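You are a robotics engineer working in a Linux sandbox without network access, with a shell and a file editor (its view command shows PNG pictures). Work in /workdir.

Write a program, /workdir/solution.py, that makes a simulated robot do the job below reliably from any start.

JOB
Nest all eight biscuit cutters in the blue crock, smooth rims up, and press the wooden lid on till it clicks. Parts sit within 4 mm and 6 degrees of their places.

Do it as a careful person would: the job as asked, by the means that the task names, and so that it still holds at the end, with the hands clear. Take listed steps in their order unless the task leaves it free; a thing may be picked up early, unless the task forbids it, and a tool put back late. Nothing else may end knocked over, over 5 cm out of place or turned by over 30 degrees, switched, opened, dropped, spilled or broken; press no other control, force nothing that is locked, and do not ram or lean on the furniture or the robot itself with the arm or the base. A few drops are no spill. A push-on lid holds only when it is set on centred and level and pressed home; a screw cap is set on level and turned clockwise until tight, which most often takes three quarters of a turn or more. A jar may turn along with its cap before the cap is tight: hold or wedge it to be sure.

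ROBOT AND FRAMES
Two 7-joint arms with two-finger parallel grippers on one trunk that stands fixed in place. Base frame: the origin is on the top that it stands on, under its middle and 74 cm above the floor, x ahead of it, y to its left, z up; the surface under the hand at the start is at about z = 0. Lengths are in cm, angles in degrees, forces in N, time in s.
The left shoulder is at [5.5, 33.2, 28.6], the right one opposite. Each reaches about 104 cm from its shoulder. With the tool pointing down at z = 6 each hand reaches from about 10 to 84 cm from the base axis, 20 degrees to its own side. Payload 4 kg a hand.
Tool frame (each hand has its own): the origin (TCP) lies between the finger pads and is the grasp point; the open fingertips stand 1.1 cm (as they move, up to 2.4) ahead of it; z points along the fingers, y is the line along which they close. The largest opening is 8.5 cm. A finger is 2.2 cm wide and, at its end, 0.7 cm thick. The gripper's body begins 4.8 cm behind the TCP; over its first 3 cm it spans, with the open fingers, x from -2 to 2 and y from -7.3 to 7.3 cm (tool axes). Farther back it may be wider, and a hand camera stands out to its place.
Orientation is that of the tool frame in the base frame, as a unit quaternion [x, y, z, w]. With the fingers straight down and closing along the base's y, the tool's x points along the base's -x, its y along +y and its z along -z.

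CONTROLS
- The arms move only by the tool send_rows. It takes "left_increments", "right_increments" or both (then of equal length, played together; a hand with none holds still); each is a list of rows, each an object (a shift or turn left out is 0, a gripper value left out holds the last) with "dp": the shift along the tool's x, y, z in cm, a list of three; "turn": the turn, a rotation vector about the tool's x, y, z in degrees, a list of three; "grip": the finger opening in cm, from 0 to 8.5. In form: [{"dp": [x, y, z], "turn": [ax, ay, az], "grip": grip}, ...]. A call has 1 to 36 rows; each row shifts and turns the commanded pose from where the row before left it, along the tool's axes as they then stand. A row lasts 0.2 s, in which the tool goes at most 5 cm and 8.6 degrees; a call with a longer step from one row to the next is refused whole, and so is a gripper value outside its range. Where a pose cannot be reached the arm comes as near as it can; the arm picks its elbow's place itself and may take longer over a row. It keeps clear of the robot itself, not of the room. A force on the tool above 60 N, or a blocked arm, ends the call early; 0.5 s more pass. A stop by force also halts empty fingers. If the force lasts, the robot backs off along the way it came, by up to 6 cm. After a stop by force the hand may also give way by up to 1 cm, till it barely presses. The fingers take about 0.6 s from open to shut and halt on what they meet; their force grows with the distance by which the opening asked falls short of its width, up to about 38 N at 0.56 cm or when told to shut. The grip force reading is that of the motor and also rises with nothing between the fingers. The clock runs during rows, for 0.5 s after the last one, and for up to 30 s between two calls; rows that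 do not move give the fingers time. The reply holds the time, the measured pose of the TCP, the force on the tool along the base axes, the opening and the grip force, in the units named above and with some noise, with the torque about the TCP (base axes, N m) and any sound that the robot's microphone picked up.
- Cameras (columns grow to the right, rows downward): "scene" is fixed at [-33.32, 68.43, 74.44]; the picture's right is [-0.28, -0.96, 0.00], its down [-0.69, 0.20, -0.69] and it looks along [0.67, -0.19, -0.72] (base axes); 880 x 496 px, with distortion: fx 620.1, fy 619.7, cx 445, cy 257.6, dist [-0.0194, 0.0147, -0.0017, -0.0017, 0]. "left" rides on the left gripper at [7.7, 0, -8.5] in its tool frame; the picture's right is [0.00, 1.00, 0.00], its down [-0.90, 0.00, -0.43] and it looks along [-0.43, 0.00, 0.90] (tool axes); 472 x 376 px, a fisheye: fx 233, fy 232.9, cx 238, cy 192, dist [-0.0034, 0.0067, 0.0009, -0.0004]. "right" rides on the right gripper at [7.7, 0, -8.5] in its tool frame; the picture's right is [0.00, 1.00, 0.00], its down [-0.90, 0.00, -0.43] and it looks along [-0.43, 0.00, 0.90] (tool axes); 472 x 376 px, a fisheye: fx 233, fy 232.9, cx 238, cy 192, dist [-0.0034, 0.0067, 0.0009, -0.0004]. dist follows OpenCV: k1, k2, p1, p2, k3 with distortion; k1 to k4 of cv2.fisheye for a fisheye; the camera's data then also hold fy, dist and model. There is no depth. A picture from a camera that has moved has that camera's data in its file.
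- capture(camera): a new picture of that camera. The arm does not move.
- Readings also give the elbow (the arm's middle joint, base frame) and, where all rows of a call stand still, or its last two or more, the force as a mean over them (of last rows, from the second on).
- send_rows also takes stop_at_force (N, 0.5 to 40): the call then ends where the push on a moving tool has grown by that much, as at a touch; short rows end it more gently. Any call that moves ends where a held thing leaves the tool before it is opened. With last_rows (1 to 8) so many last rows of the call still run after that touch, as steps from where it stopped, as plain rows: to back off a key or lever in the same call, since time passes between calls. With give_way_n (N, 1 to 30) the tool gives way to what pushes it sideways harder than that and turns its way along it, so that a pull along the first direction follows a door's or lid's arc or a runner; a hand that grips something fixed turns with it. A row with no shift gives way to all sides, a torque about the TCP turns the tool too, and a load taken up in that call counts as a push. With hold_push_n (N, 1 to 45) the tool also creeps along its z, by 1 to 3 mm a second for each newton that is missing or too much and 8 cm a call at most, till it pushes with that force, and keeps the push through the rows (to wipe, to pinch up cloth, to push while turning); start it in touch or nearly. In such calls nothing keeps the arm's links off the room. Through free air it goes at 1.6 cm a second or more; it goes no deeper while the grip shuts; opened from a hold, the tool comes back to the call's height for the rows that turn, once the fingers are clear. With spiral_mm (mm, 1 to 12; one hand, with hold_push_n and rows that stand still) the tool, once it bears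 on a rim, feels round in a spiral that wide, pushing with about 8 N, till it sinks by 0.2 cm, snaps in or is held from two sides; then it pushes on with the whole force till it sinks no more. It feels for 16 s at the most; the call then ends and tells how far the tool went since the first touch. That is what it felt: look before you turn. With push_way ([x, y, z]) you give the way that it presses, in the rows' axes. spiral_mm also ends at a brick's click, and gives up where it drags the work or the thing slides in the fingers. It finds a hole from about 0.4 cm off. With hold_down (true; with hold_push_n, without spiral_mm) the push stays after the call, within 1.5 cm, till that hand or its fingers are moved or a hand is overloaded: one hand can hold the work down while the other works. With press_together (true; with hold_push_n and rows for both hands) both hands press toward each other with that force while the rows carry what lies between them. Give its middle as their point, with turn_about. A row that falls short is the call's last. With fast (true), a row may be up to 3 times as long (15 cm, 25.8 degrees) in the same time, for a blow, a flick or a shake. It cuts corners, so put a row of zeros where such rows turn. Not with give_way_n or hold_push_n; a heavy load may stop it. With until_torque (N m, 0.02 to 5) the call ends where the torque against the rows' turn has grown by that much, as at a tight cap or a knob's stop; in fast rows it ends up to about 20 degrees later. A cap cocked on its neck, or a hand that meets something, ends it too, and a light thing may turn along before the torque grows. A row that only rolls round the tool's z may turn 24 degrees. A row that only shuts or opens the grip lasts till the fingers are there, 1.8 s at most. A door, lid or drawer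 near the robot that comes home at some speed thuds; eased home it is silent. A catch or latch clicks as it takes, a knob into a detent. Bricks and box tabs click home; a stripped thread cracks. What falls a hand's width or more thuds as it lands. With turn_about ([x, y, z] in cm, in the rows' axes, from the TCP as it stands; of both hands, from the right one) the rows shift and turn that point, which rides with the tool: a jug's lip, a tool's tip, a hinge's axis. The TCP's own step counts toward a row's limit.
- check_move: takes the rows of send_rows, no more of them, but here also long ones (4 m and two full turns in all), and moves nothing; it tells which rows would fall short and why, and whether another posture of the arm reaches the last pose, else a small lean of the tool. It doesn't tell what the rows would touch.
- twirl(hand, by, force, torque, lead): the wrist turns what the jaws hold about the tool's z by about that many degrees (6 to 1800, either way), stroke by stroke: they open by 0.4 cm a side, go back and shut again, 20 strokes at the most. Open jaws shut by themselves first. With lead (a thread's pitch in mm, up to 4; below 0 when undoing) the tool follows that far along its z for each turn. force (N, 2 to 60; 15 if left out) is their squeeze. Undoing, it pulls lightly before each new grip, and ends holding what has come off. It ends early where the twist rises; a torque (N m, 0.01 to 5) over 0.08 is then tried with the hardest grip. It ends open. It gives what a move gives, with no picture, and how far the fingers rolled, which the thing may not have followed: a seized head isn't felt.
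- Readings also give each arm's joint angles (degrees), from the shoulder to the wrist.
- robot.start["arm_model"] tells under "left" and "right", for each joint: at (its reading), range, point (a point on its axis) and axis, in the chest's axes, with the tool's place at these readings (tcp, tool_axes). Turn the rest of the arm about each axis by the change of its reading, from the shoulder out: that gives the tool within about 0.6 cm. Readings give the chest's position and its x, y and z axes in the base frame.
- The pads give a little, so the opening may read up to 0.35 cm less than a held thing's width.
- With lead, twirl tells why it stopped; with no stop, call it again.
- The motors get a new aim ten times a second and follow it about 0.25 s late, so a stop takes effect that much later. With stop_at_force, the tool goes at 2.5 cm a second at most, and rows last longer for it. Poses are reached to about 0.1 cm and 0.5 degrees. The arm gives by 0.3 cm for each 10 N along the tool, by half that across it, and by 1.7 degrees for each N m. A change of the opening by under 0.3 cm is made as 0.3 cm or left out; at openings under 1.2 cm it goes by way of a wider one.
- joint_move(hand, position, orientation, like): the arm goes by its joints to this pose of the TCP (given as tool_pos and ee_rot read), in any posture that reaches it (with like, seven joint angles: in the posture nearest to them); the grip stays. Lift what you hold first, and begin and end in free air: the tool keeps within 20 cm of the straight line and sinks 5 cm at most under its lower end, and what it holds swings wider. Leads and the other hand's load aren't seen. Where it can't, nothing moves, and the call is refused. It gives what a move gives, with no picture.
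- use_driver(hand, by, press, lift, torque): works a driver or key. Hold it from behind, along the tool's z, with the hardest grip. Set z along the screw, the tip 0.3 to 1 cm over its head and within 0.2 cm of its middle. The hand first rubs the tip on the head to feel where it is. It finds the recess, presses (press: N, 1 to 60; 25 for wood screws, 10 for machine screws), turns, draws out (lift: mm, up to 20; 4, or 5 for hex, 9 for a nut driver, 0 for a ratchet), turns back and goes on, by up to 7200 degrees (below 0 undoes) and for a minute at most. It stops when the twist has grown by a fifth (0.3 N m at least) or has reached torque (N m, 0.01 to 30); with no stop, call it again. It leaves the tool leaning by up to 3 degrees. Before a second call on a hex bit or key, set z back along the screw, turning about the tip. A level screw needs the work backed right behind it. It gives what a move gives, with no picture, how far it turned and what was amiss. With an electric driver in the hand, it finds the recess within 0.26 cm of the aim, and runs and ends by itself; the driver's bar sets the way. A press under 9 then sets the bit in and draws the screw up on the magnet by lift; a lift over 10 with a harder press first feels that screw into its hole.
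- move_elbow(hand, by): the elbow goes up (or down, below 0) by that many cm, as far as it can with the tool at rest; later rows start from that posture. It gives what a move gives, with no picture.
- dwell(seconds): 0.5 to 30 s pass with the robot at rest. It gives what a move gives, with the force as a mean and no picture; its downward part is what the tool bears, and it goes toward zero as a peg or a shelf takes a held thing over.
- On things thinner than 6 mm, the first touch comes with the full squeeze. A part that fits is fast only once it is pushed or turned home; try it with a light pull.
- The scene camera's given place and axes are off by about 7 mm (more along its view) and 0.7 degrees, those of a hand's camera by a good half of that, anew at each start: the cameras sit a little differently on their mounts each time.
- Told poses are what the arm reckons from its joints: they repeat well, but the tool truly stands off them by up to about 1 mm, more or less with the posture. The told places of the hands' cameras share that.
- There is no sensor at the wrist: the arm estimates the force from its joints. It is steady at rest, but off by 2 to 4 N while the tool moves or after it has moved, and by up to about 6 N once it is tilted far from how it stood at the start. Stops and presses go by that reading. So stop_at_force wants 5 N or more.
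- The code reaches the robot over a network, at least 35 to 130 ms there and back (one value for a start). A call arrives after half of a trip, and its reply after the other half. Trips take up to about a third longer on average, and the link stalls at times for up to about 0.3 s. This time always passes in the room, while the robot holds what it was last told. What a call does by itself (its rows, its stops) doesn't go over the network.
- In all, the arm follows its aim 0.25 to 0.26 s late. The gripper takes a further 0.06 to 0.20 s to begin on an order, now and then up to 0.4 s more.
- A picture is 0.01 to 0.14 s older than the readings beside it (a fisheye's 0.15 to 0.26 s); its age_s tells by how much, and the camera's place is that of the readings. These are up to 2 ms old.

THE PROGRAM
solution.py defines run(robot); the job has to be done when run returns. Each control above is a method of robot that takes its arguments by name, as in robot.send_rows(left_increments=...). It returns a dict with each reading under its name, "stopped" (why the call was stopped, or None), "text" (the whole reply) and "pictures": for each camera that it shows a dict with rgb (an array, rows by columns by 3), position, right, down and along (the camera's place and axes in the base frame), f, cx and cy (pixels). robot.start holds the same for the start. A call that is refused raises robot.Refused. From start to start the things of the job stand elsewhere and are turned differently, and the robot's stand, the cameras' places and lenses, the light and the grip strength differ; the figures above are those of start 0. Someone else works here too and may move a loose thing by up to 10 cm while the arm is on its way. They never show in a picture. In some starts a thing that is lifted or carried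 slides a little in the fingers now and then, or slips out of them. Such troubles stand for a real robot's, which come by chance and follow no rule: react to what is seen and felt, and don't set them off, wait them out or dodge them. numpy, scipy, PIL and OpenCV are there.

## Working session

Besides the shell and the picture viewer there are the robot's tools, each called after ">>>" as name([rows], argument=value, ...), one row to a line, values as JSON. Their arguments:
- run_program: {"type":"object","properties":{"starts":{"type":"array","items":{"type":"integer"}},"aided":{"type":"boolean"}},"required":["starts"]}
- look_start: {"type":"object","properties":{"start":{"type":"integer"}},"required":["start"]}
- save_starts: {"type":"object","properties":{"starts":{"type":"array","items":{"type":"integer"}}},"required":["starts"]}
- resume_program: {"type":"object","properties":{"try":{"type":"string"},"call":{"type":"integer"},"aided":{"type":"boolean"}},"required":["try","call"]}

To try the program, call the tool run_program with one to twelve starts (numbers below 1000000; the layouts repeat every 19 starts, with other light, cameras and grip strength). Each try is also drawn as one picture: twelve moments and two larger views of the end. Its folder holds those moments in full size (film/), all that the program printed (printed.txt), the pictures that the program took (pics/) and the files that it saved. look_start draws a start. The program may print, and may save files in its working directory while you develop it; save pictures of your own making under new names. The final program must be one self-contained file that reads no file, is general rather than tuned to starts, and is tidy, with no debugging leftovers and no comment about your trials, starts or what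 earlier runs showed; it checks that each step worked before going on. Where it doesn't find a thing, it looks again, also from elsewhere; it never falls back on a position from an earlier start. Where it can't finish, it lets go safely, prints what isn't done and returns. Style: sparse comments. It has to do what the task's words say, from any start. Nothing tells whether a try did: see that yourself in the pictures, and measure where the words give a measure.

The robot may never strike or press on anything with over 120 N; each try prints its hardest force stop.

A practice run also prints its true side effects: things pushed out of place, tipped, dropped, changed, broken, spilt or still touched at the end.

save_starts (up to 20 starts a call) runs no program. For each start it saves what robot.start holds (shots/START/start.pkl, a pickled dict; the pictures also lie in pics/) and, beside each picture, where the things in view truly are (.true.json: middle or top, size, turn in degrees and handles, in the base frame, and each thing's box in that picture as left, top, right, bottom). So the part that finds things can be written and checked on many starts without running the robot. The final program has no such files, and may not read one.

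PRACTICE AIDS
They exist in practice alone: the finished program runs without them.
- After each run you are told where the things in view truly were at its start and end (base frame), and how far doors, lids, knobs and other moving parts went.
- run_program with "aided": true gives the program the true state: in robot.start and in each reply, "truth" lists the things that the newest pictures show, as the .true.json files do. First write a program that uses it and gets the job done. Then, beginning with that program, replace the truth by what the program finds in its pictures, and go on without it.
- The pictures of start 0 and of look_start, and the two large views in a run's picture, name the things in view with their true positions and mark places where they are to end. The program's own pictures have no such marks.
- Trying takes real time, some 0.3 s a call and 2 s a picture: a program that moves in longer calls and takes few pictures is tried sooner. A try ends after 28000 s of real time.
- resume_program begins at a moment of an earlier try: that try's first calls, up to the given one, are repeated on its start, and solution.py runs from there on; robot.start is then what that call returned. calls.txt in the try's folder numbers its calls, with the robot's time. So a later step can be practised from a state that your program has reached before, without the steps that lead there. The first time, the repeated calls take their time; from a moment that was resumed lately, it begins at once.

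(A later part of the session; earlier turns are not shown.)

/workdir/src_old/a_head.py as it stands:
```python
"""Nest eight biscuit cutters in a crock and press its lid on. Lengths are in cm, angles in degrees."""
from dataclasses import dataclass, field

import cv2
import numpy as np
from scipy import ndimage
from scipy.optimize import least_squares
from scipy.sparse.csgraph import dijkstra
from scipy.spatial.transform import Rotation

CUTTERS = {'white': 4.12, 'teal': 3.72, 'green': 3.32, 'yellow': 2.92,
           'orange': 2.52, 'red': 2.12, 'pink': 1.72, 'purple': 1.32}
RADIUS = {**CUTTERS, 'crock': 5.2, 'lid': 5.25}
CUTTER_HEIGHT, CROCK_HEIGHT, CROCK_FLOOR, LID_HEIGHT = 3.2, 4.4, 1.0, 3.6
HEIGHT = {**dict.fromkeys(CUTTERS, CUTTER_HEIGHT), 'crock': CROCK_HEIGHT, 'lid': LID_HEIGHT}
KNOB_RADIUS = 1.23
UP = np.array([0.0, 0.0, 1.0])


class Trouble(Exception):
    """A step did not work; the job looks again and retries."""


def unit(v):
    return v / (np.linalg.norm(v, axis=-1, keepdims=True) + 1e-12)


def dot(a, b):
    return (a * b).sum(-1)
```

>>> run_program(starts=[24,2], aided=true)

```text
start 24: the program ran to its end; ended at 353 s after 224 calls; force stops 0; side effects: none; picture: runs/007_start24/film.png
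truly, at the start (base frame, cm): stoneware crock middle [36.2, 20.3, 2.2], turned -98.0 degrees; white biscuit cutter middle [50.0, 14.2, 1.6], turned 99.0 degrees; teal biscuit cutter middle [19.6, 40.4, 1.6], turned 143.0 degrees; green biscuit cutter middle [25.1, 19.7, 1.6], turned -1.0 degrees; yellow biscuit cutter middle [47.8, 28.0, 1.6], turned 91.0 degrees; orange biscuit cutter middle [31.9, 5.3, 1.6], turned 30.0 degrees; red biscuit cutter middle [26.1, -4.7, 1.6], turned 36.0 degrees; pink biscuit cutter middle [32.6, 32.4, 1.6], turned -27.0 degrees; purple biscuit cutter middle [19.0, 31.8, 1.6], turned -33.0 degrees; wooden lid middle [47.5, -1.5, 1.8], turned 20.0 degrees; gingerbread door gable middle [42.4, -18.8, 5.2], turned -90.0 degrees; gingerbread side wall middle [38.6, -18.8, 3.6], turned -90.0 degrees; gingerbread side wall middle [34.8, -18.8, 3.6], turned -90.0 degrees; gingerbread back gable middle [46.2, -18.8, 5.2], turned -90.0 degrees; wall biscuit holder middle [40.5, -18.8, 0.9], turned -90.0 degrees; gingerbread roof panel middle [27.0, -18.8, 1.1], turned 0.0 degrees
truly, at the end (base frame, cm): stoneware crock middle [36.2, 20.4, 2.2], turned -98.0 degrees; white biscuit cutter middle [36.1, 20.4, 2.6], turned 100.0 degrees; teal biscuit cutter middle [36.1, 20.3, 2.6], turned 143.0 degrees; green biscuit cutter middle [36.2, 20.3, 2.6], turned -2.0 degrees; yellow biscuit cutter middle [36.3, 20.3, 2.6], turned 93.0 degrees; orange biscuit cutter middle [36.3, 20.3, 2.6], turned 29.0 degrees; red biscuit cutter middle [36.3, 20.3, 2.6], turned 38.0 degrees; pink biscuit cutter middle [36.2, 20.3, 2.6], turned -27.0 degrees; purple biscuit cutter middle [36.2, 20.3, 2.6], turned -36.0 degrees; wooden lid middle [36.2,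 20.4, 5.4], turned 20.0 degrees; gingerbread side wall middle [34.8, -18.8, 3.6], turned -90.0 degrees; gingerbread door gable middle [42.4, -18.8, 5.2], turned -90.0 degrees; gingerbread side wall middle [38.6, -18.8, 3.6], turned -90.0 degrees; gingerbread back gable middle [46.2, -18.8, 5.2], turned -90.0 degrees; wall biscuit holder middle [40.5, -18.8, 0.9], turned -90.0 degrees; gingerbread roof panel middle [27.0, -18.8, 1.1], turned 0.0 degrees
ue [ 0.07 -0.03] z 3.84 s 0.63 c 1.00 true [0.  0.  0.4]
204  323.2 r pick/grip                    [37.34 12.67 10.67] ph 10 [ 51  40   0  89 -10  45  53] w 3.81 F [2.4, 2.4, -0.3]   
205  326.2 r pick/travel/swing            [51.88 -7.17  7.64] ph 0 [30 43  0 88  0 49 99] w 3.81 F [-0.2, 1.2, -1.9]   
      see 207 [-0.04  0.32 -0.91 -0.34 -0.44  0.23] [74.1 74.1] lid[ 0.08 -0.09]
208  329.8 r pick/move                    [47.6  -1.66  6.7 ] ph 0 [38 44  2 89 -2 47 92] w 3.81 F [0.6, -0.5, 0.3]   
209  332.0 r pick/move                    [47.56 -1.57  4.12] ph 0 [38 46  1 90 -1 44 92] w 3.81 F [0.9, 0.2, 0.3]   
210  333.1 r pick/grip                    [47.57 -1.58  4.12] ph 0 [38 46  1 90 -1 44 92] w 2.5 F [1.1, 0.2, 0.7]   
      see 212 [-0.04  0.32 -0.91 -0.34 -0.44  0.23] [74.1 74.1] 
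      HELD grasp lid [-0.01  0.    2.92] [-0.01  0.01 -0.01] 0.0 s0.43 [-0.01  0.02 -0.03] -0.3 s0.43 true [ 0.11 -0.   -0.  ] 0
213  335.7 r pick/move                    [47.56 -1.63  7.13] ph 0 [38 43  1 89 -1 48 91] w 2.5 F [0.9, 0.0, -3.3]   
214  337.1 r pick/move                    [47.55 -1.56  9.69] ph 0 [38 41  1 88 -1 51 91] w 2.5 F [0.9, 0.1, -2.1]   
215  338.8 r close/line_up/travel/swing   [40.49 14.77 11.17] ph -0 [54 48  0 70  0 62 74] w 2.5 F [0.4, -1.0, -1.5]   
      see 217 [-0.04  0.32 -0.91 -0.34 -0.44  0.23] [74.1 74.1] crock[ 0.07 -0.  ]
      HELD look lid [-0.01  0.    2.92] [-0.02  0.    0.04] 0.0 s0.53 [-0.02  0.01  0.04] -0.1 s0.53 true [ 0.13 -0.07 -0.  ] 0
218  342.4 r close/line_up/move           [36.22 20.29  9.2 ] ph 0 [60 52  0 65  0 63 67] w 2.5 F [1.2, -0.3, -0.4]   
219  343.5 r close/line_up/move           [36.25 20.3   8.92] ph 0 [60 52  0 65  0 63 67] w 2.5 F [0.1, 0.0, 1.2]   
220  345.7 r close/move                   [36.31 20.33  7.87] ph 0 [60 53  0 65  0 62 67] w 2.5 F [0.5, -0.6, -0.2]  stopped in row 8 (right hand): the force on the tool changed by as much as was asked; the commanded pose now lies on the row's line, as far along as the tool got 
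221  347.3 r close                        [36.29 20.34  7.65] ph 0 [60 53 -1 66  0 61 67] w 2.5 F [-2.6, -7.9, 19.5] snap  
222  348.7 r close/let_go/grip            [36.28 20.33  7.64] ph 0 [60 53 -1 66  1 61 67] w 3.33 F [1.8, 0.0, -0.5]   
223  350.8 r close/let_go/move            [36.3  20.26  9.87] ph -0 [60 52 -1 64  1 64 67] w 3.33 F [0.8, -0.5, -2.5]   
224  352.5 r move                         [36.34 20.3  17.91] ph 0 [60 48 -2 58  1 75 66] w 3.33 F [0.5, -0.7, -2.1]

start 2: the program ran to its end; ended at 409 s after 245 calls; force stops 0; side effects: none; picture: runs/007_start2/film.png
truly, at the start (base frame, cm): stoneware crock middle [43.7, 26.5, 2.2], turned 11.0 degrees; white biscuit cutter middle [57.8, 38.3, 1.6], turned -71.0 degrees; teal biscuit cutter middle [45.5, 41.1, 1.6], turned -158.0 degrees; green biscuit cutter middle [35.6, 12.6, 1.6], turned 129.0 degrees; yellow biscuit cutter middle [42.7, 51.5, 1.6], turned 103.0 degrees; orange biscuit cutter middle [25.9, 18.4, 1.6], turned 25.0 degrees; red biscuit cutter middle [19.2, 49.4, 1.6], turned -163.0 degrees; pink biscuit cutter middle [16.6, 34.7, 1.6], turned -36.0 degrees; purple biscuit cutter middle [34.2, 24.1, 1.6], turned 78.0 degrees; wooden lid middle [60.1, 21.0, 1.8], turned 180.0 degrees; gingerbread door gable middle [42.4, -8.8, 5.2], turned -90.0 degrees; gingerbread side wall middle [38.6, -8.8, 3.6], turned -90.0 degrees; gingerbread side wall middle [34.8, -8.8, 3.6], turned -90.0 degrees; gingerbread back gable middle [46.2, -8.8, 5.2], turned -90.0 degrees; wall biscuit holder middle [40.5, -8.8, 0.9], turned -90.0 degrees; gingerbread roof panel middle [27.0, -8.8, 1.1], turned 0.0 degrees
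truly, at the end (base frame, cm): stoneware crock middle [43.7, 26.5, 2.2], turned 11.0 degrees; white biscuit cutter middle [43.7, 26.5, 2.6], turned -70.0 degrees; teal biscuit cutter middle [43.7, 26.4, 2.6], turned -158.0 degrees; green biscuit cutter middle [43.8, 26.4, 2.6], turned 128.0 degrees; yellow biscuit cutter middle [43.7, 26.4, 2.6], turned -152.0 degrees; orange biscuit cutter middle [43.7, 26.4, 2.6], turned 24.0 degrees; red biscuit cutter middle [43.8, 26.5, 2.6], turned -163.0 degrees; pink biscuit cutter middle [43.7, 26.4, 2.6], turned -46.0 degrees; purple biscuit cutter middle [43.7, 26.4, 2.6], turned 75.0 degrees; wooden lid middle [43.7, 26.5, 5.4], turned 180.0 degrees; striped candy stick middle [24.0, -31.0, 1.2], turned 0.0 degrees; gingerbread door gable middle [42.4, -8.8, 5.2], turned -90.0 degrees; gingerbread back gable middle [46.2, -8.8, 5.2], turned -90.0 degrees; gingerbread side wall middle [34.8, -8.8, 3.6], turned -90.0 degrees; slate platter middle [37.0, -31.0, 1.2], turned -90.0 degrees; gingerbread side wall middle [38.6, -8.8, 3.6], turned -90.0 degrees
3.   66.01] ph 33 [  4  -8   3  54   1 100  -1] w 3.73 F [2.4, 4.2, -1.5]   
226  380.5 l pick/travel/swing            [53.17 21.    7.57] ph 0 [ 14  39  -1  96   1  44 -14] w 3.73 F [1.6, 2.3, 0.4]   
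      see 228 [ 0.12 -0.23 -0.2   0.07  0.4   0.  ] [73.85 55.6 ] lid[0.01 0.12]
229  384.1 l pick/move                    [60.13 21.15  6.67] ph 0 [ 12  47  -1  82   0  51 -12] w 3.73 F [-0.7, 1.7, 0.2]   
230  386.3 l pick/move                    [60.09 21.08  4.1 ] ph 0 [ 12  49  -1  83   0  48 -12] w 3.73 F [0.4, 1.4, -0.5]   
231  387.4 l pick/grip                    [60.09 21.08  4.11] ph 0 [ 12  49  -1  83   0  48 -12] w 2.48 F [0.4, 1.2, -0.1]   
      see 233 [ 0.12 -0.23 -0.2   0.07  0.4   0.  ] [73.85 55.6 ] 
      HELD grasp lid [ 0.01 -0.04  2.91] [-0.04  0.01  0.09] 0.0 s0.34 [-0.04  0.01  0.09] 0.1 s0.34 true [-0.    0.12  0.  ] 0
234  390.0 l pick/move                    [60.14 21.09  7.14] ph 0 [ 12  47  -1  81   0  52 -12] w 2.48 F [0.4, 2.2, -4.1]   
235  391.4 l pick/move                    [60.07 21.1   9.67] ph 0 [ 12  44  -1  80   0  55 -12] w 2.48 F [0.2, 0.9, -4.7]   
236  394.3 l close/line_up/travel/swing   [36.63 26.37 11.23] ph -0 [ 11  19  -1 127   1  34 -13] w 2.48 F [2.5, 2.7, -2.9]   
      see 238 [ 0.12 -0.23 -0.2   0.07  0.4   0.  ] [73.85 55.6 ] crock[0.   0.08]
      HELD look lid [ 0.01 -0.04  2.91] [-0.04  0.    0.11] -0.0 s0.35 [-0.06  0.01  0.05] -1.8 s0.36 true [-0.03  0.12 -0.01] 0
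239  397.9 l close/line_up/move           [43.73 26.53  9.17] ph -0 [  9  28  -1 116   1  36 -11] w 2.48 F [-1.1, 0.5, -1.2]   
240  399.1 l close/line_up/move           [43.69 26.5   8.84] ph -0 [  9  29  -1 116   1  36 -11] w 2.48 F [-1.3, 1.1, -0.9]   
241  401.1 l close/move                   [43.72 26.54  7.83] ph -0 [  9  30  -1 117   1  33 -10] w 2.48 F [0.3, 0.6, -0.2]  stopped in row 7 (left hand): the force on the tool changed by as much as was asked; the commanded pose now lies on the row's line, as far along as the tool got 
242  402.6 l close                        [43.77 26.56  7.6 ] ph 0 [  9  30  -1 117   1  33 -10] w 2.48 F [-3.6, 1.1, 17.8] snap  
243  404.4 l close/let_go/grip            [43.74 26.56  7.59] ph 0 [  9  30  -1 117   1  33 -10] w 3.33 F [0.2, -0.1, -0.8]   
244  406.6 l close/let_go/move            [43.72 26.51 10.31] ph 0 [  9  27  -1 116   1  37 -10] w 3.33 F [0.4, 0.6, -3.9]   
245  408.6 l move                         [43.71 26.53 18.27] ph 0 [  8  19  -1 109   0  52 -10] w 3.33 F [0.8, 0.9, -2.6]
```

```bash
cd /workdir && wc -l src/*.py dev_log.py && cat src/a_head.py src/b_plan.py
```

```text
   51 src/a_head.py
  190 src/b_plan.py
  257 src/c_see.py
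   78 src/d_arm.py
  380 src/e_job.py
   58 dev_log.py
 1014 total
"""Nest eight biscuit cutters in a crock and press its lid on. Lengths are in cm, angles in degrees."""
import itertools
from dataclasses import dataclass

import cv2
import numpy as np
from scipy import ndimage
from scipy.optimize import least_squares
from scipy.sparse.csgraph import dijkstra
from scipy.spatial.transform import Rotation

CUTTERS = {'white': 4.12, 'teal': 3.72, 'green': 3.32, 'yellow': 2.92,
           'orange': 2.52, 'red': 2.12, 'pink': 1.72, 'purple': 1.32}
RADIUS = {**CUTTERS, 'crock': 5.2, 'lid': 5.25}
CUTTER_HEIGHT, CROCK_HEIGHT, CROCK_FLOOR, LID_HEIGHT = 3.2, 4.4, 1.0, 3.6
HEIGHT = {**dict.fromkeys(CUTTERS, CUTTER_HEIGHT), 'crock': CROCK_HEIGHT, 'lid': LID_HEIGHT}
KNOB_RADIUS = 1.23
UP = np.array([0.0, 0.0, 1.0])


class Trouble(Exception):
    """A step did not work; the job looks again and retries."""


def unit(v):
    return v / (np.linalg.norm(v, axis=-1, keepdims=True) + 1e-12)


def dot(a, b):
    return (a * b).sum(-1)


def ramp(x, low, high):
    return np.clip((x - low) / (high - low), 0, 1)


def lattice(*axes):
    return np.stack(np.meshgrid(*axes, indexing='ij'), -1)


def ring(axis, count):
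    """Unit vectors all round each axis."""
    first = unit(np.cross(axis, [0.6, 0.7, 0.39]))[..., None, :]
    angles = np.linspace(0, 2 * np.pi, count, endpoint=False)[:, None]
    return np.cos(angles) * first + np.sin(angles) * np.cross(axis[..., None, :], first)


def apart(a, b):
    """Distance in plan."""
    return np.linalg.norm(a[..., :2] - b[..., :2], axis=-1)


# ---------------------------------------------------------------- arm geometry
# A pose is (x, y, z, yaw, pitch): the fingers always close along a level line.

SIGN = {'left': 1, 'right': -1}
OTHER = {'left': 'right', 'right': 'left'}
UPPER_ARM, FOREARM, WRIST_TO_TCP, ELBOW_OFFSET = 42.1, 31.4, 31.0, 1.2
MAX_OPENING = 8.5


def shoulder(side):
    return np.array([6.0, 33.0 * SIGN[side], 28.6])


def tool_axes(pose):
    yaw, pitch = np.radians(pose[..., 3]), np.radians(pose[..., 4])
    cy, sy, cp, sp = np.cos(yaw), np.sin(yaw), np.cos(pitch), np.sin(pitch)
    return np.stack([np.stack([-cp * cy, -cp * sy, sp], -1), np.stack([-sy, cy, 0 * cy], -1),
                     np.stack([-sp * cy, -sp * sy, -cp], -1)], -1)


def raised(pose, dz):
    return pose + np.array([0, 0, dz, 0, 0])


def pose_at(side, point, in_tool, yaw, pitch):
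    """Poses that bring the tool point in_tool to the base point."""
    yaw, pitch = np.broadcast_arrays(np.asarray(yaw, float), np.asarray(pitch, float))
    pose = np.zeros(yaw.shape + (5,))
    pose[..., 3], pose[..., 4] = yaw, pitch
    pose[..., :3] = point - np.einsum('...ij,...j->...i', tool_axes(pose), np.asarray(in_tool, float))
    return unwound(side, pose)


def unwound(side, pose, roll=0.0):
    """The same poses, with whole turns added to the yaw so that the last joint is nearest to roll."""
    pose = np.array(pose, float)
    pose[..., 3] += 360 * np.round((posture(side, pose)[..., 6] - roll) / 360)
    return pose


def posture(side, pose):
    """Joint angles, in the left arm's senses, with the elbow straight up."""
    axes = tool_axes(pose)
    along = axes[..., 2]
    wrist = pose[..., :3] - WRIST_TO_TCP * along
    reach = wrist - shoulder(side)
    span = np.linalg.norm(reach, axis=-1)
    out = unit(reach * [1, 1, 0])
    bend = np.arccos(np.clip((span ** 2 - UPPER_ARM ** 2 - FOREARM ** 2) / (2 * UPPER_ARM * FOREARM), -1, 1))
    lift = np.arcsin(reach[..., 2] / span) + np.arctan2(FOREARM * np.sin(bend), UPPER_ARM + FOREARM * np.cos(bend))
    elbow = shoulder(side) + UPPER_ARM * (np.cos(lift)[..., None] * out + np.sin(lift)[..., None] * UP)
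    fore = unit(wrist - elbow)
    normal, hinge = np.cross(UP, out), unit(np.cross(fore, along))
    joints = np.stack([-np.arctan2(out[..., 1], out[..., 0]), np.pi / 2 - lift, 0 * lift, bend,
                       np.arctan2(dot(np.cross(normal, hinge), fore), dot(normal, hinge)),
                       np.arccos(np.clip(dot(fore, along), -1, 1)),
                       np.arctan2(dot(np.cross(-hinge, axes[..., 1]), along), dot(-hinge, axes[..., 1]))], -1)
    joints = np.degrees(joints)
    joints[..., 6] += 360 * np.round((180 - joints[..., 0] - pose[..., 3] - joints[..., 6]) / 360)
    return joints


def forward(side, joints):
    """Tool axes, TCP, wrist and elbow at these joint angles."""
    upper = Rotation.from_euler('ZY', joints[..., :2] * [-1, 1], degrees=True)
    fore = upper * Rotation.from_euler('ZY', joints[..., 2:4], degrees=True)
    axes = (fore * Rotation.from_euler('ZYZ', joints[..., 4:] + [0, 0, 180], degrees=True)).as_matrix()
    elbow = shoulder(side) + upper.apply([0, ELBOW_OFFSET, UPPER_ARM])
    wrist = elbow + fore.apply([0, -ELBOW_OFFSET, FOREARM])
    return axes, wrist + WRIST_TO_TCP * axes[..., 2], wrist, elbow


def joint_slack(joints):
    """Degrees left before a joint limit or a singular posture is too near."""
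    return np.min([joints[..., 3] - 22, 2 * (140 - joints[..., 3]), 110 - abs(joints[..., 4]),
                   joints[..., 5] - 16, 109 - joints[..., 5], 163 - abs(joints[..., 6]),
                   130 - abs(joints[..., 0])], axis=0)


def fingertip(width):
    """How far the fingertips stand ahead of the TCP at this opening."""
    return np.sqrt(5.72 ** 2 - (width / 2 - 0.49) ** 2) - 3.26


def hand_balls(width):
    """The hand's outline in the tool frame, as rows of x, y, z and radius."""
    half, tip = width / 2, fingertip(width)
    side = [(x, half + y, tip - back, 0) for x in (-1.1, 0, 1.1)
            for y, back in ((0, 0), (0.75, 0), (1.1, 1), (1.5, 2), (0, 2))]
    side += [(x, half + y, tip - 3.3, 0) for x in (-2, 0, 2) for y in (1.5, 3.1)]
    side += [(0, half + 1.4, tip - 5.2, 2), (0, 5, -6.5, 2.1), (0, 4.6, -8, 2.1), (0, 1.5, -6.8, 2.1),
             (-5.7, 2.2, -7, 0), (-5.7, 2.2, -12.5, 0), (-3.5, 2.2, -7, 0),
             (6.2, 2.8, -14.5, 2.3), (10.2, 1.6, -9.3, 0), (8.8, 1.6, -7, 0), (6.2, 1.6, -8.2, 0), (7.5, 1.6, -11.2, 0)]
    middle = [(0, 0, -z, 4.0) for z in (11, 14, 18, 22)] + [(0, 0, -27, 5.2), (0, 0, -WRIST_TO_TCP, 6.0), (-5.7, 0, -7, 0)]
    return np.array(side + [(x, -y, z, r) for x, y, z, r in side] + middle, float)


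def segment_distance(points, a, b):
    t = np.clip(dot(points - a, b - a) / (dot(b - a, b - a) + 1e-9), 0, 1)
    return np.linalg.norm(points - a - t[..., None] * (b - a), axis=-1)


MAP_X, MAP_Y = np.arange(-10.0, 90), np.arange(-50.0, 100)


@dataclass
class Room:
    """What the arms have to keep clear of."""
    far_wall: float
    left_wall: float
    clutter: np.ndarray
    cylinders: dict
    limbs: dict

    def clutter_height(self, points):
        cell = np.round(points[..., :2] - [MAP_X[0], MAP_Y[0]]).astype(int).clip(0, np.array(self.clutter.shape) - 1)
        return self.clutter[cell[..., 0], cell[..., 1]]

    def clearance(self, side, joints, balls, skip=()):
        axes, tcp, wrist, elbow = forward(side, joints)
        hand = tcp[:, None] + balls[:, :3] @ axes.transpose(0, 2, 1)
        share = np.linspace(0, 0.8, 5)[None, :, None]
        points = np.concatenate([hand, elbow[:, None] * (1 - share) + wrist[:, None] * share,
                                 elbow[:, None] * (1 - share[:, 1:4]) + shoulder(side) * share[:, 1:4]], 1)
        radii = np.concatenate([balls[:, 3], [7.5, 6.5, 5.5, 5, 5, 6, 5.5, 5.5]])
        gaps = np.minimum(self.far_wall - points[..., 0], self.left_wall - points[..., 1])
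        gaps = np.minimum(gaps, points[..., 2] - self.clutter_height(points) + 0.5)
        for a, b, r in self.limbs.get(OTHER[side], ()):
            gaps = np.minimum(gaps, segment_distance(points, a, b) - r)
        near = np.min([np.linalg.norm(hand - shoulder(s), axis=-1) - 7.5 for s in SIGN], 0)
        stand = [(0, 0, 8.0, 11.0), (0, 0, 4.0, 200.0)] + [(*shoulder(s)[:2], 5.0, 36.0) for s in SIGN]
        for x, y, r, top in stand + [c for name, c in self.cylinders.items() if name not in skip]:
            near = np.minimum(near, np.maximum(np.hypot(hand[..., 0] - x, hand[..., 1] - y) - r, hand[..., 2] - top))
        return np.minimum((gaps - radii).min(1), (near - balls[:, 3]).min(1))

    def strain(self, side, stages, balls, skip=()):
        """How awkward each candidate is over all its stages; infinite where it won't do."""
        joints = [posture(side, poses) for poses in stages]
        slack = np.min([joint_slack(q) for q in joints], 0)
        strain = np.full(len(slack), np.inf)
        able = np.flatnonzero(slack > 0)
        if len(able):
            gap = np.min([self.clearance(side, q[able], balls, skip) for q in joints], 0)
            strain[able] = 20 * np.maximum(2.5 - gap, 0) ** 2 + 0.1 * np.maximum(15 - slack[able], 0) ** 2
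            strain[able[gap < 0.4]] = np.inf
        return strain

    def route(self, side, start, start_pose, goal_pose, balls):
        """Poses along a clear way through joint space, found on a random road map."""
        weights = np.array([0.8, 0.8, 0.4, 0.6, 0.3, 0.5, 0.15])
        ends = np.array([start, posture(side, goal_pose)])
        gap, slack = self.clearance(side, ends, balls), joint_slack(ends)

        def free(joints):
            from_ends = np.linalg.norm((joints[:, None] - ends) * weights, axis=-1)
            return ((self.clearance(side, joints, balls) >= np.minimum(1.2, (gap - 0.15 + 0.04 * from_ends).min(1)))
                    & (joint_slack(joints) >= min(0, slack.min()) - 2))

        def edge_free(a, b):
            return free(np.linspace(a, b, int(np.linalg.norm((b - a) * weights)) + 2)).all()

        if edge_free(*ends):
            return [goal_pose]
        rng = np.random.default_rng(0)
        for spread in (0.5, 1.0, 2.0):
            share = rng.uniform(-0.2, 1.2, (1500, 1)).clip(0, 1)
            share = np.where(rng.random((1500, 5)) < 0.5, share, rng.random((1500, 5)).round())
            poses = start_pose + share * (goal_pose - start_pose) + rng.normal(size=(1500, 5)) * spread * [9, 9, 5, 35, 12]
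            poses[:, 2] = np.maximum(poses[:, 2], min(start_pose[2], goal_pose[2]))
            poses[:, 4] = poses[:, 4].clip(min(start_pose[4], goal_pose[4], -25), max(start_pose[4], goal_pose[4], 30))
            poses = np.vstack([start_pose, goal_pose, poses[free(posture(side, poses))][:130]])
            nodes = np.vstack([start, posture(side, poses[1:])])
            lengths = np.linalg.norm((nodes[:, None] - nodes) * weights, axis=-1) + 8
            passed = set()
            for _ in range(400):
                cost, before = dijkstra(lengths ** 1.1, indices=1, return_predecessors=True)
                if not np.isfinite(cost[0]):
                    break
                way = [0]
                while way[-1] != 1:
                    way.append(before[way[-1]])
                for i, j in zip(way, way[1:]):
                    if (i, j) not in passed and not edge_free(nodes[i], nodes[j]):
                        lengths[i, j] = lengths[j, i] = 0
                        break
                    passed.add((i, j))
                else:
                    return list(poses[way[1:]])
        raise Trouble(f'no clear way for the {side} arm')
```

```bash
cd /workdir && cat src/c_see.py
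```

```text
# ---------------------------------------------------------------- seeing
# A thing's anchor is the centre of its plainest circle.

TABLE_RGB = np.array([160.0, 140.0, 112.0], np.float32)
# hue, hue tolerance and least saturation, in a picture balanced on the table's colour
COLOURS = {'teal': (-148, 17, 0.20), 'green': (138, 34, 0.17), 'yellow': (84, 11, 0.33), 'orange': (56, 10, 0.33),
           'red': (31, 15, 0.30), 'pink': (-2, 22, 0.15), 'purple': (-66, 30, 0.14), 'crock': (-120, 15, 0.17),
           'lid': (50, 14, 0.22)}
BEAD = 0.12
ANCHOR_HEIGHT = {**dict.fromkeys(CUTTERS, CUTTER_HEIGHT - 0.08), 'crock': 3.6, 'lid': 1.2}
# the corners of each thing's section, as radius and height over the anchor
PROFILES = {name: np.array([(r, -0.03), (r - 0.05, -ANCHOR_HEIGHT[name])]) for name, r in CUTTERS.items()}
PROFILES['crock'] = np.array([(5.1, -0.1), (5.2, -0.6), (4.75, 0.8)])
PROFILES['lid'] = np.array([(5.25, 0.0), (5.25, -1.2), (5.1, 0.2)])


class View:
    """A picture of a hand's fisheye camera. The mount corrects the camera's told place and axes."""

    def __init__(self, picture, mount):
        self.lens = picture
        self.told = np.array(picture['position']), np.array([picture[k] for k in ('right', 'down', 'along')]).T
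        self.remount(mount)
        raw = picture['rgb'].astype(np.float32)
        top = self.sample(raw, lattice(np.arange(8, 66.0), np.arange(-8, 70.0), [0.0])).reshape(-1, 3) + 1
        top = np.log(top[(top.mean(1) > 50) & (top[:, 0] > 1.3 * top[:, 2])])
        table = np.exp(np.median(top - top[:, 1:2], 0) + np.median(top[:, 1])) if len(top) > 20 else TABLE_RGB
        self.rgb = raw * (TABLE_RGB / table)
        smooth = cv2.GaussianBlur(self.rgb, (0, 0), 0.7)
        red, green, blue = np.log(smooth + 10).transpose(2, 0, 1)
        a, b = (red - green) / 2 ** 0.5, (red + green - 2 * blue) / 6 ** 0.5
        hue, saturation, value = np.degrees(np.arctan2(b - 0.1, a - 0.04)), np.hypot(a - 0.04, b - 0.1), smooth.max(2)
        self.like = {name: ramp(abs((hue - h + 180) % 360 - 180), 1.4 * dh, 0.7 * dh) * ramp(saturation, 0.75 * s, 1.2 * s)
                     for name, (h, dh, s) in COLOURS.items()}
        self.like['white'] = ramp(np.hypot(a - 0.01, b - 0.02), 0.17, 0.1) * ramp(value, 60, 100)
        self.like['table'] = ramp(np.hypot((a - 0.1) * 2, b - 0.26), 0.17, 0.11) * ramp(value, 35, 50)

    def remount(self, mount):
        self.position, self.axes = mounted(*self.told, mount)

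    def project(self, points):
        seen = ((points - self.position) @ self.axes).astype(np.float32)
        across = np.hypot(seen[..., 0], seen[..., 1]) + 1e-6
        angle = np.arctan2(across, seen[..., 2])
        scale = angle * np.polyval(np.float32([*self.lens['dist'][::-1], 1]), np.minimum(angle, 1.4) ** 2) / across
        focal, centre = np.float32([[self.lens['f'], self.lens['fy']], [self.lens['cx'], self.lens['cy']]])
        return seen[..., :2] * scale[..., None] * focal + centre

    @staticmethod
    def read(image, pixels):
        rows = pixels.reshape(len(pixels), -1, 2)
        return cv2.remap(image, rows, None, cv2.INTER_LINEAR).reshape(pixels.shape[:-1] + image.shape[2:])

    def sample(self, image, points):
        return self.read(image, self.project(points))

    def edge(self, points, across, reach):
        """The contrast across the edge at these points, their pixels, and a step outward."""
        pixels = self.project(points)
        step = unit(self.project(points + 0.1 * across) - pixels) * np.float32(reach)
        contrast = np.linalg.norm(self.read(self.rgb, pixels - step) - self.read(self.rgb, pixels + step), axis=-1)
        return contrast / (contrast + 40), pixels, step

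    def support(self, name, anchors, axes, reach=1.2, nested=False):
        """How plainly each edge of the thing shows, all round, for each anchor and axis."""
        outward = ring(axes, 64)
        anchors, axes, found = anchors[:, None], axes[..., None, :], []
        rim = anchors + (RADIUS[name] - BEAD) * outward
        across = unit(np.cross(rim - self.position, np.cross(axes, outward)))
        if name in CUTTERS:
            colour = self.sample(self.like[name], rim)
            found += [colour * self.edge(rim + side * BEAD * across, across, reach)[0] for side in (1, -1)]
        if not nested:
            lean = np.stack([dot(outward, across), dot(axes, across)], -1)
            corner = PROFILES[name][(lean @ PROFILES[name].T).argmax(-1)]
            contrast, pixels, step = self.edge(anchors + corner[..., :1] * outward + corner[..., 1:] * axes, across, reach)
            inside, outside = (self.read(self.like[name], pixels + side * 2.5 * step) for side in (-1, 1))
            found.append(contrast * inside * (1 - outside))
        return np.stack(found, -1)

    def fit(self, name, anchor, axis=UP, spread=1.0, hinge=None, nested=False):
        """Fits the thing's edges near the anchor; given a hinge, it may also be tilted about that line."""
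        ray = unit(anchor - self.position)
        pixel = np.linalg.norm(anchor - self.position) / self.lens['f']
        size = RADIUS[name] / pixel
        moves = np.vstack([ring(ray, 4)[:2], ray * self.lens['f'] / size]) * pixel
        step = max(spread / pixel / 7, 1.0)
        steps = lattice(np.arange(-7, 8), np.arange(-7, 8), [0], [0]).reshape(-1, 4)
        near = lattice(*[[0, -1, 1]] * 3, [0] if hinge is None else [0, -1, 1]).reshape(-1, 4)
        for _ in range(40):
            anchors = anchor + step * steps[:, :3] @ moves
            axes = axis if hinge is None else unit(axis + np.outer(step * steps[:, 3] / size, np.cross(hinge, axis)))
            best = self.support(name, anchors, axes, max(0.8 * step, 1.0), nested).mean((1, 2)).argmax()
            anchor, axis = anchors[best], axis if hinge is None else axes[best]
            if best == 0 or steps is not near:
                step *= 0.5
            steps = near
            if step < 0.06:
                break
        support = self.support(name, anchor[None], axis, nested=nested)[0]
        return Fit(anchor, axis, float(support.mean()), float((support.max(1) > 0.2).mean()))

    def at_height(self, point, height):
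        """The point on the same line of sight at that height."""
        return self.position + (point - self.position) * (height - self.position[2]) / (point[2] - self.position[2])

    def shows(self, point):
        column, row = self.project(point)
        return 10 < column < self.rgb.shape[1] - 10 and 10 < row < self.rgb.shape[0] - 50

    def guesses(self, name, count):
        """The places where the picture has most of a ring or disc of the thing's colour and size."""
        cell = 0.3
        places = lattice(np.arange(-5, 85, cell), np.arange(-35, 95, cell), [ANCHOR_HEIGHT[name]])[:, :, 0]
        from_middle = np.linalg.norm(lattice(*[np.arange(-24, 25) * cell] * 2), axis=-1) - RADIUS[name]
        body = (from_middle < 0) & (from_middle > (-0.6 if name in CUTTERS else -1.2))
        halo = (from_middle > 0.8) & (from_middle < 1.8)
        score = cv2.filter2D(self.sample(self.like[name], places), -1, body / body.sum() - 0.8 * halo / halo.sum())
        peaks = (score == ndimage.maximum_filter(score, 13)) & (score > 0.15)
        return places[peaks][np.argsort(-score[peaks])[:count]]

    def find(self, name, expected=None):
        """The thing standing on the table, or None. Away from where it is expected it has to show more plainly."""
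        def standing(guess, least_score, least_cover):
            if apart(guess, self.position) > 1.6 * (self.position[2] - guess[2]):
                return None
            fit = self.fit(name, guess)
            anchor = self.at_height(fit.anchor, ANCHOR_HEIGHT[name])
            seen, due = (np.linalg.norm(point - self.position) for point in (fit.anchor, anchor))
            size_error = (RADIUS[name] / seen - RADIUS[name] / due) * self.lens['f']
            if fit.score > least_score and fit.cover > least_cover and abs(size_error + 0.5) < 1.2 + 0.04 * RADIUS[name] * self.lens['f'] / due:
                return Fit(anchor, UP, fit.score, fit.cover)
            return None

        plain = 0.5 if name in CUTTERS and name != 'white' else 0.43
        fits = [standing(expected, 0.28, 0.5)] if expected is not None and self.shows(expected) else []
        if not any(fit and fit.score > plain for fit in fits):
            fits += [standing(guess, plain, 0.75) for guess in self.guesses(name, 2)]
        return max(filter(None, fits), key=lambda fit: fit.score, default=None)

    def bare_table(self):
        table = cv2.morphologyEx(np.uint8(self.like['table'] > 0.5), cv2.MORPH_OPEN, np.ones((3, 3)))
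        patches = ndimage.label(table)[0]
        return np.float32(np.bincount(patches.ravel(), table.ravel())[patches] > 1500)

    def table_edges(self):
        """How far ahead and to the left the picture shows the table to reach."""
        xs, ys = np.arange(14, 90, 0.25), np.arange(0, 100, 0.25)
        table = self.sample(self.bare_table(), lattice(xs, ys, [0.0]))[..., 0] > 0.5
        return np.percentile([(table * xs[:, None]).max(0)[:160], (table * ys).max(1)[:160]], 75, axis=1)

    def skyline(self):
        """For each cell of the map, the least height at which the table can be seen past it."""
        levels = np.arange(0, 30, 2.0)
        clear = self.sample(self.bare_table(), lattice(MAP_X, MAP_Y, levels)) > 0.9
        clear[..., -1] = True
        return levels[clear.argmax(-1)]


@dataclass
class Fit:
    anchor: np.ndarray
    axis: np.ndarray
    score: float
    cover: float


def mounted(position, axes, mount):
    return position + axes @ mount[:3], axes @ Rotation.from_rotvec(mount[3:], degrees=True).as_matrix()


@dataclass
class Sighting:
    side: str
    position: np.ndarray
    axes: np.ndarray
    ray: np.ndarray
    height: float
    landmark: int


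def sighted(sightings, mount):
    """Where the lines of sight meet the heights of their things."""
    positions, axes = mounted(np.array([s.position for s in sightings]), np.array([s.axes for s in sightings]), mount)
    rays = np.einsum('nij,nj->ni', axes, [s.ray for s in sightings])
    return positions + rays * (([s.height for s in sightings] - positions[:, 2]) / rays[:, 2])[:, None]


class Scene:
    """What the pictures have shown: the things' places, the walls, the clutter and the cameras' mounts."""

    def __init__(self):
        self.mounts = {side: np.zeros(6) for side in SIGN}
        self.calibrated = set()
        self.latest, self.sightings = {}, []
        self.landmarks = itertools.count()
        self.touched = set()
        self.walls = np.array([55.0, 38.0])
        self.skyline = np.full((len(MAP_X), len(MAP_Y)), 28.0)

    def place(self, name):
        sighting = self.latest.get(name)
        return sighted([sighting], self.mounts[sighting.side])[0] if sighting else None

    def study(self, side, picture, names):
        """Looks for these things in the picture. Returns the view and the names of those found."""
        view, found = View(picture, self.mounts[side]), set()
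        for name in names:
            before = self.place(name)
            fit = view.find(name, before)
            if fit is None:
                continue
            doubt = 0.4 if side in self.calibrated else 3.0
            unmoved = before is not None and name not in self.touched and apart(before, fit.anchor) < doubt
            landmark = self.latest[name].landmark if unmoved else next(self.landmarks)
            ray = unit(fit.anchor - view.position)
            self.latest[name] = Sighting(side, *view.told, ray @ view.axes, ANCHOR_HEIGHT[name], landmark)
            self.touched.discard(name)
            found.add(name)
            if fit.cover > 0.9 and ray[2] < -0.6:
                self.sightings.append(self.latest[name])
        if side in self.calibrated:
            self.calibrate(side)
            view.remount(self.mounts[side])
        return view, found

    def calibrate(self, side):
        """Finds the mount with which the sightings of each landmark agree."""
        sightings = [s for s in self.sightings if s.side == side]
        group = np.unique([s.landmark for s in sightings], return_inverse=True)[1]
        if len(sightings) - len(set(group)) < 4:
            return
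        rays = np.array([s.axes @ s.ray for s in sightings])
        weights = -rays[:, 2] / (0.03 + 0.0012 * np.array([s.position[2] for s in sightings]))

        def errors(mount):
            places = sighted(sightings, mount)[:, :2]
            means = np.stack([np.bincount(group, p * weights ** 2) / np.bincount(group, weights ** 2) for p in places.T], 1)
            return np.concatenate([((places - means[group]) * weights[:, None]).ravel(), mount / 0.6])

        self.mounts[side] = least_squares(errors, self.mounts[side], loss='soft_l1').x
        self.calibrated.add(side)

    def chart(self, side, view):
        view.remount(self.mounts[side])
        self.walls = np.maximum(self.walls, view.table_edges() - (0.4 if side in self.calibrated else 2.0))
        self.skyline = np.minimum(self.skyline, view.skyline())

    def room(self, limbs):
        cells = lattice(MAP_X, MAP_Y)
        cylinders = {name: (*self.place(name)[:2], RADIUS[name], HEIGHT[name]) for name in self.latest}
        for x, y, radius, _ in cylinders.values():
            self.skyline[apart(cells, np.array([x, y])) < radius + 2.5] = 0
        inside = (cells[..., 0] > 15) & (cells < self.walls - 2).all(-1)
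        clutter = ndimage.grey_opening(self.skyline * inside, 2)
        return Room(*self.walls, ndimage.maximum_filter(clutter, 5), cylinders, limbs)
```

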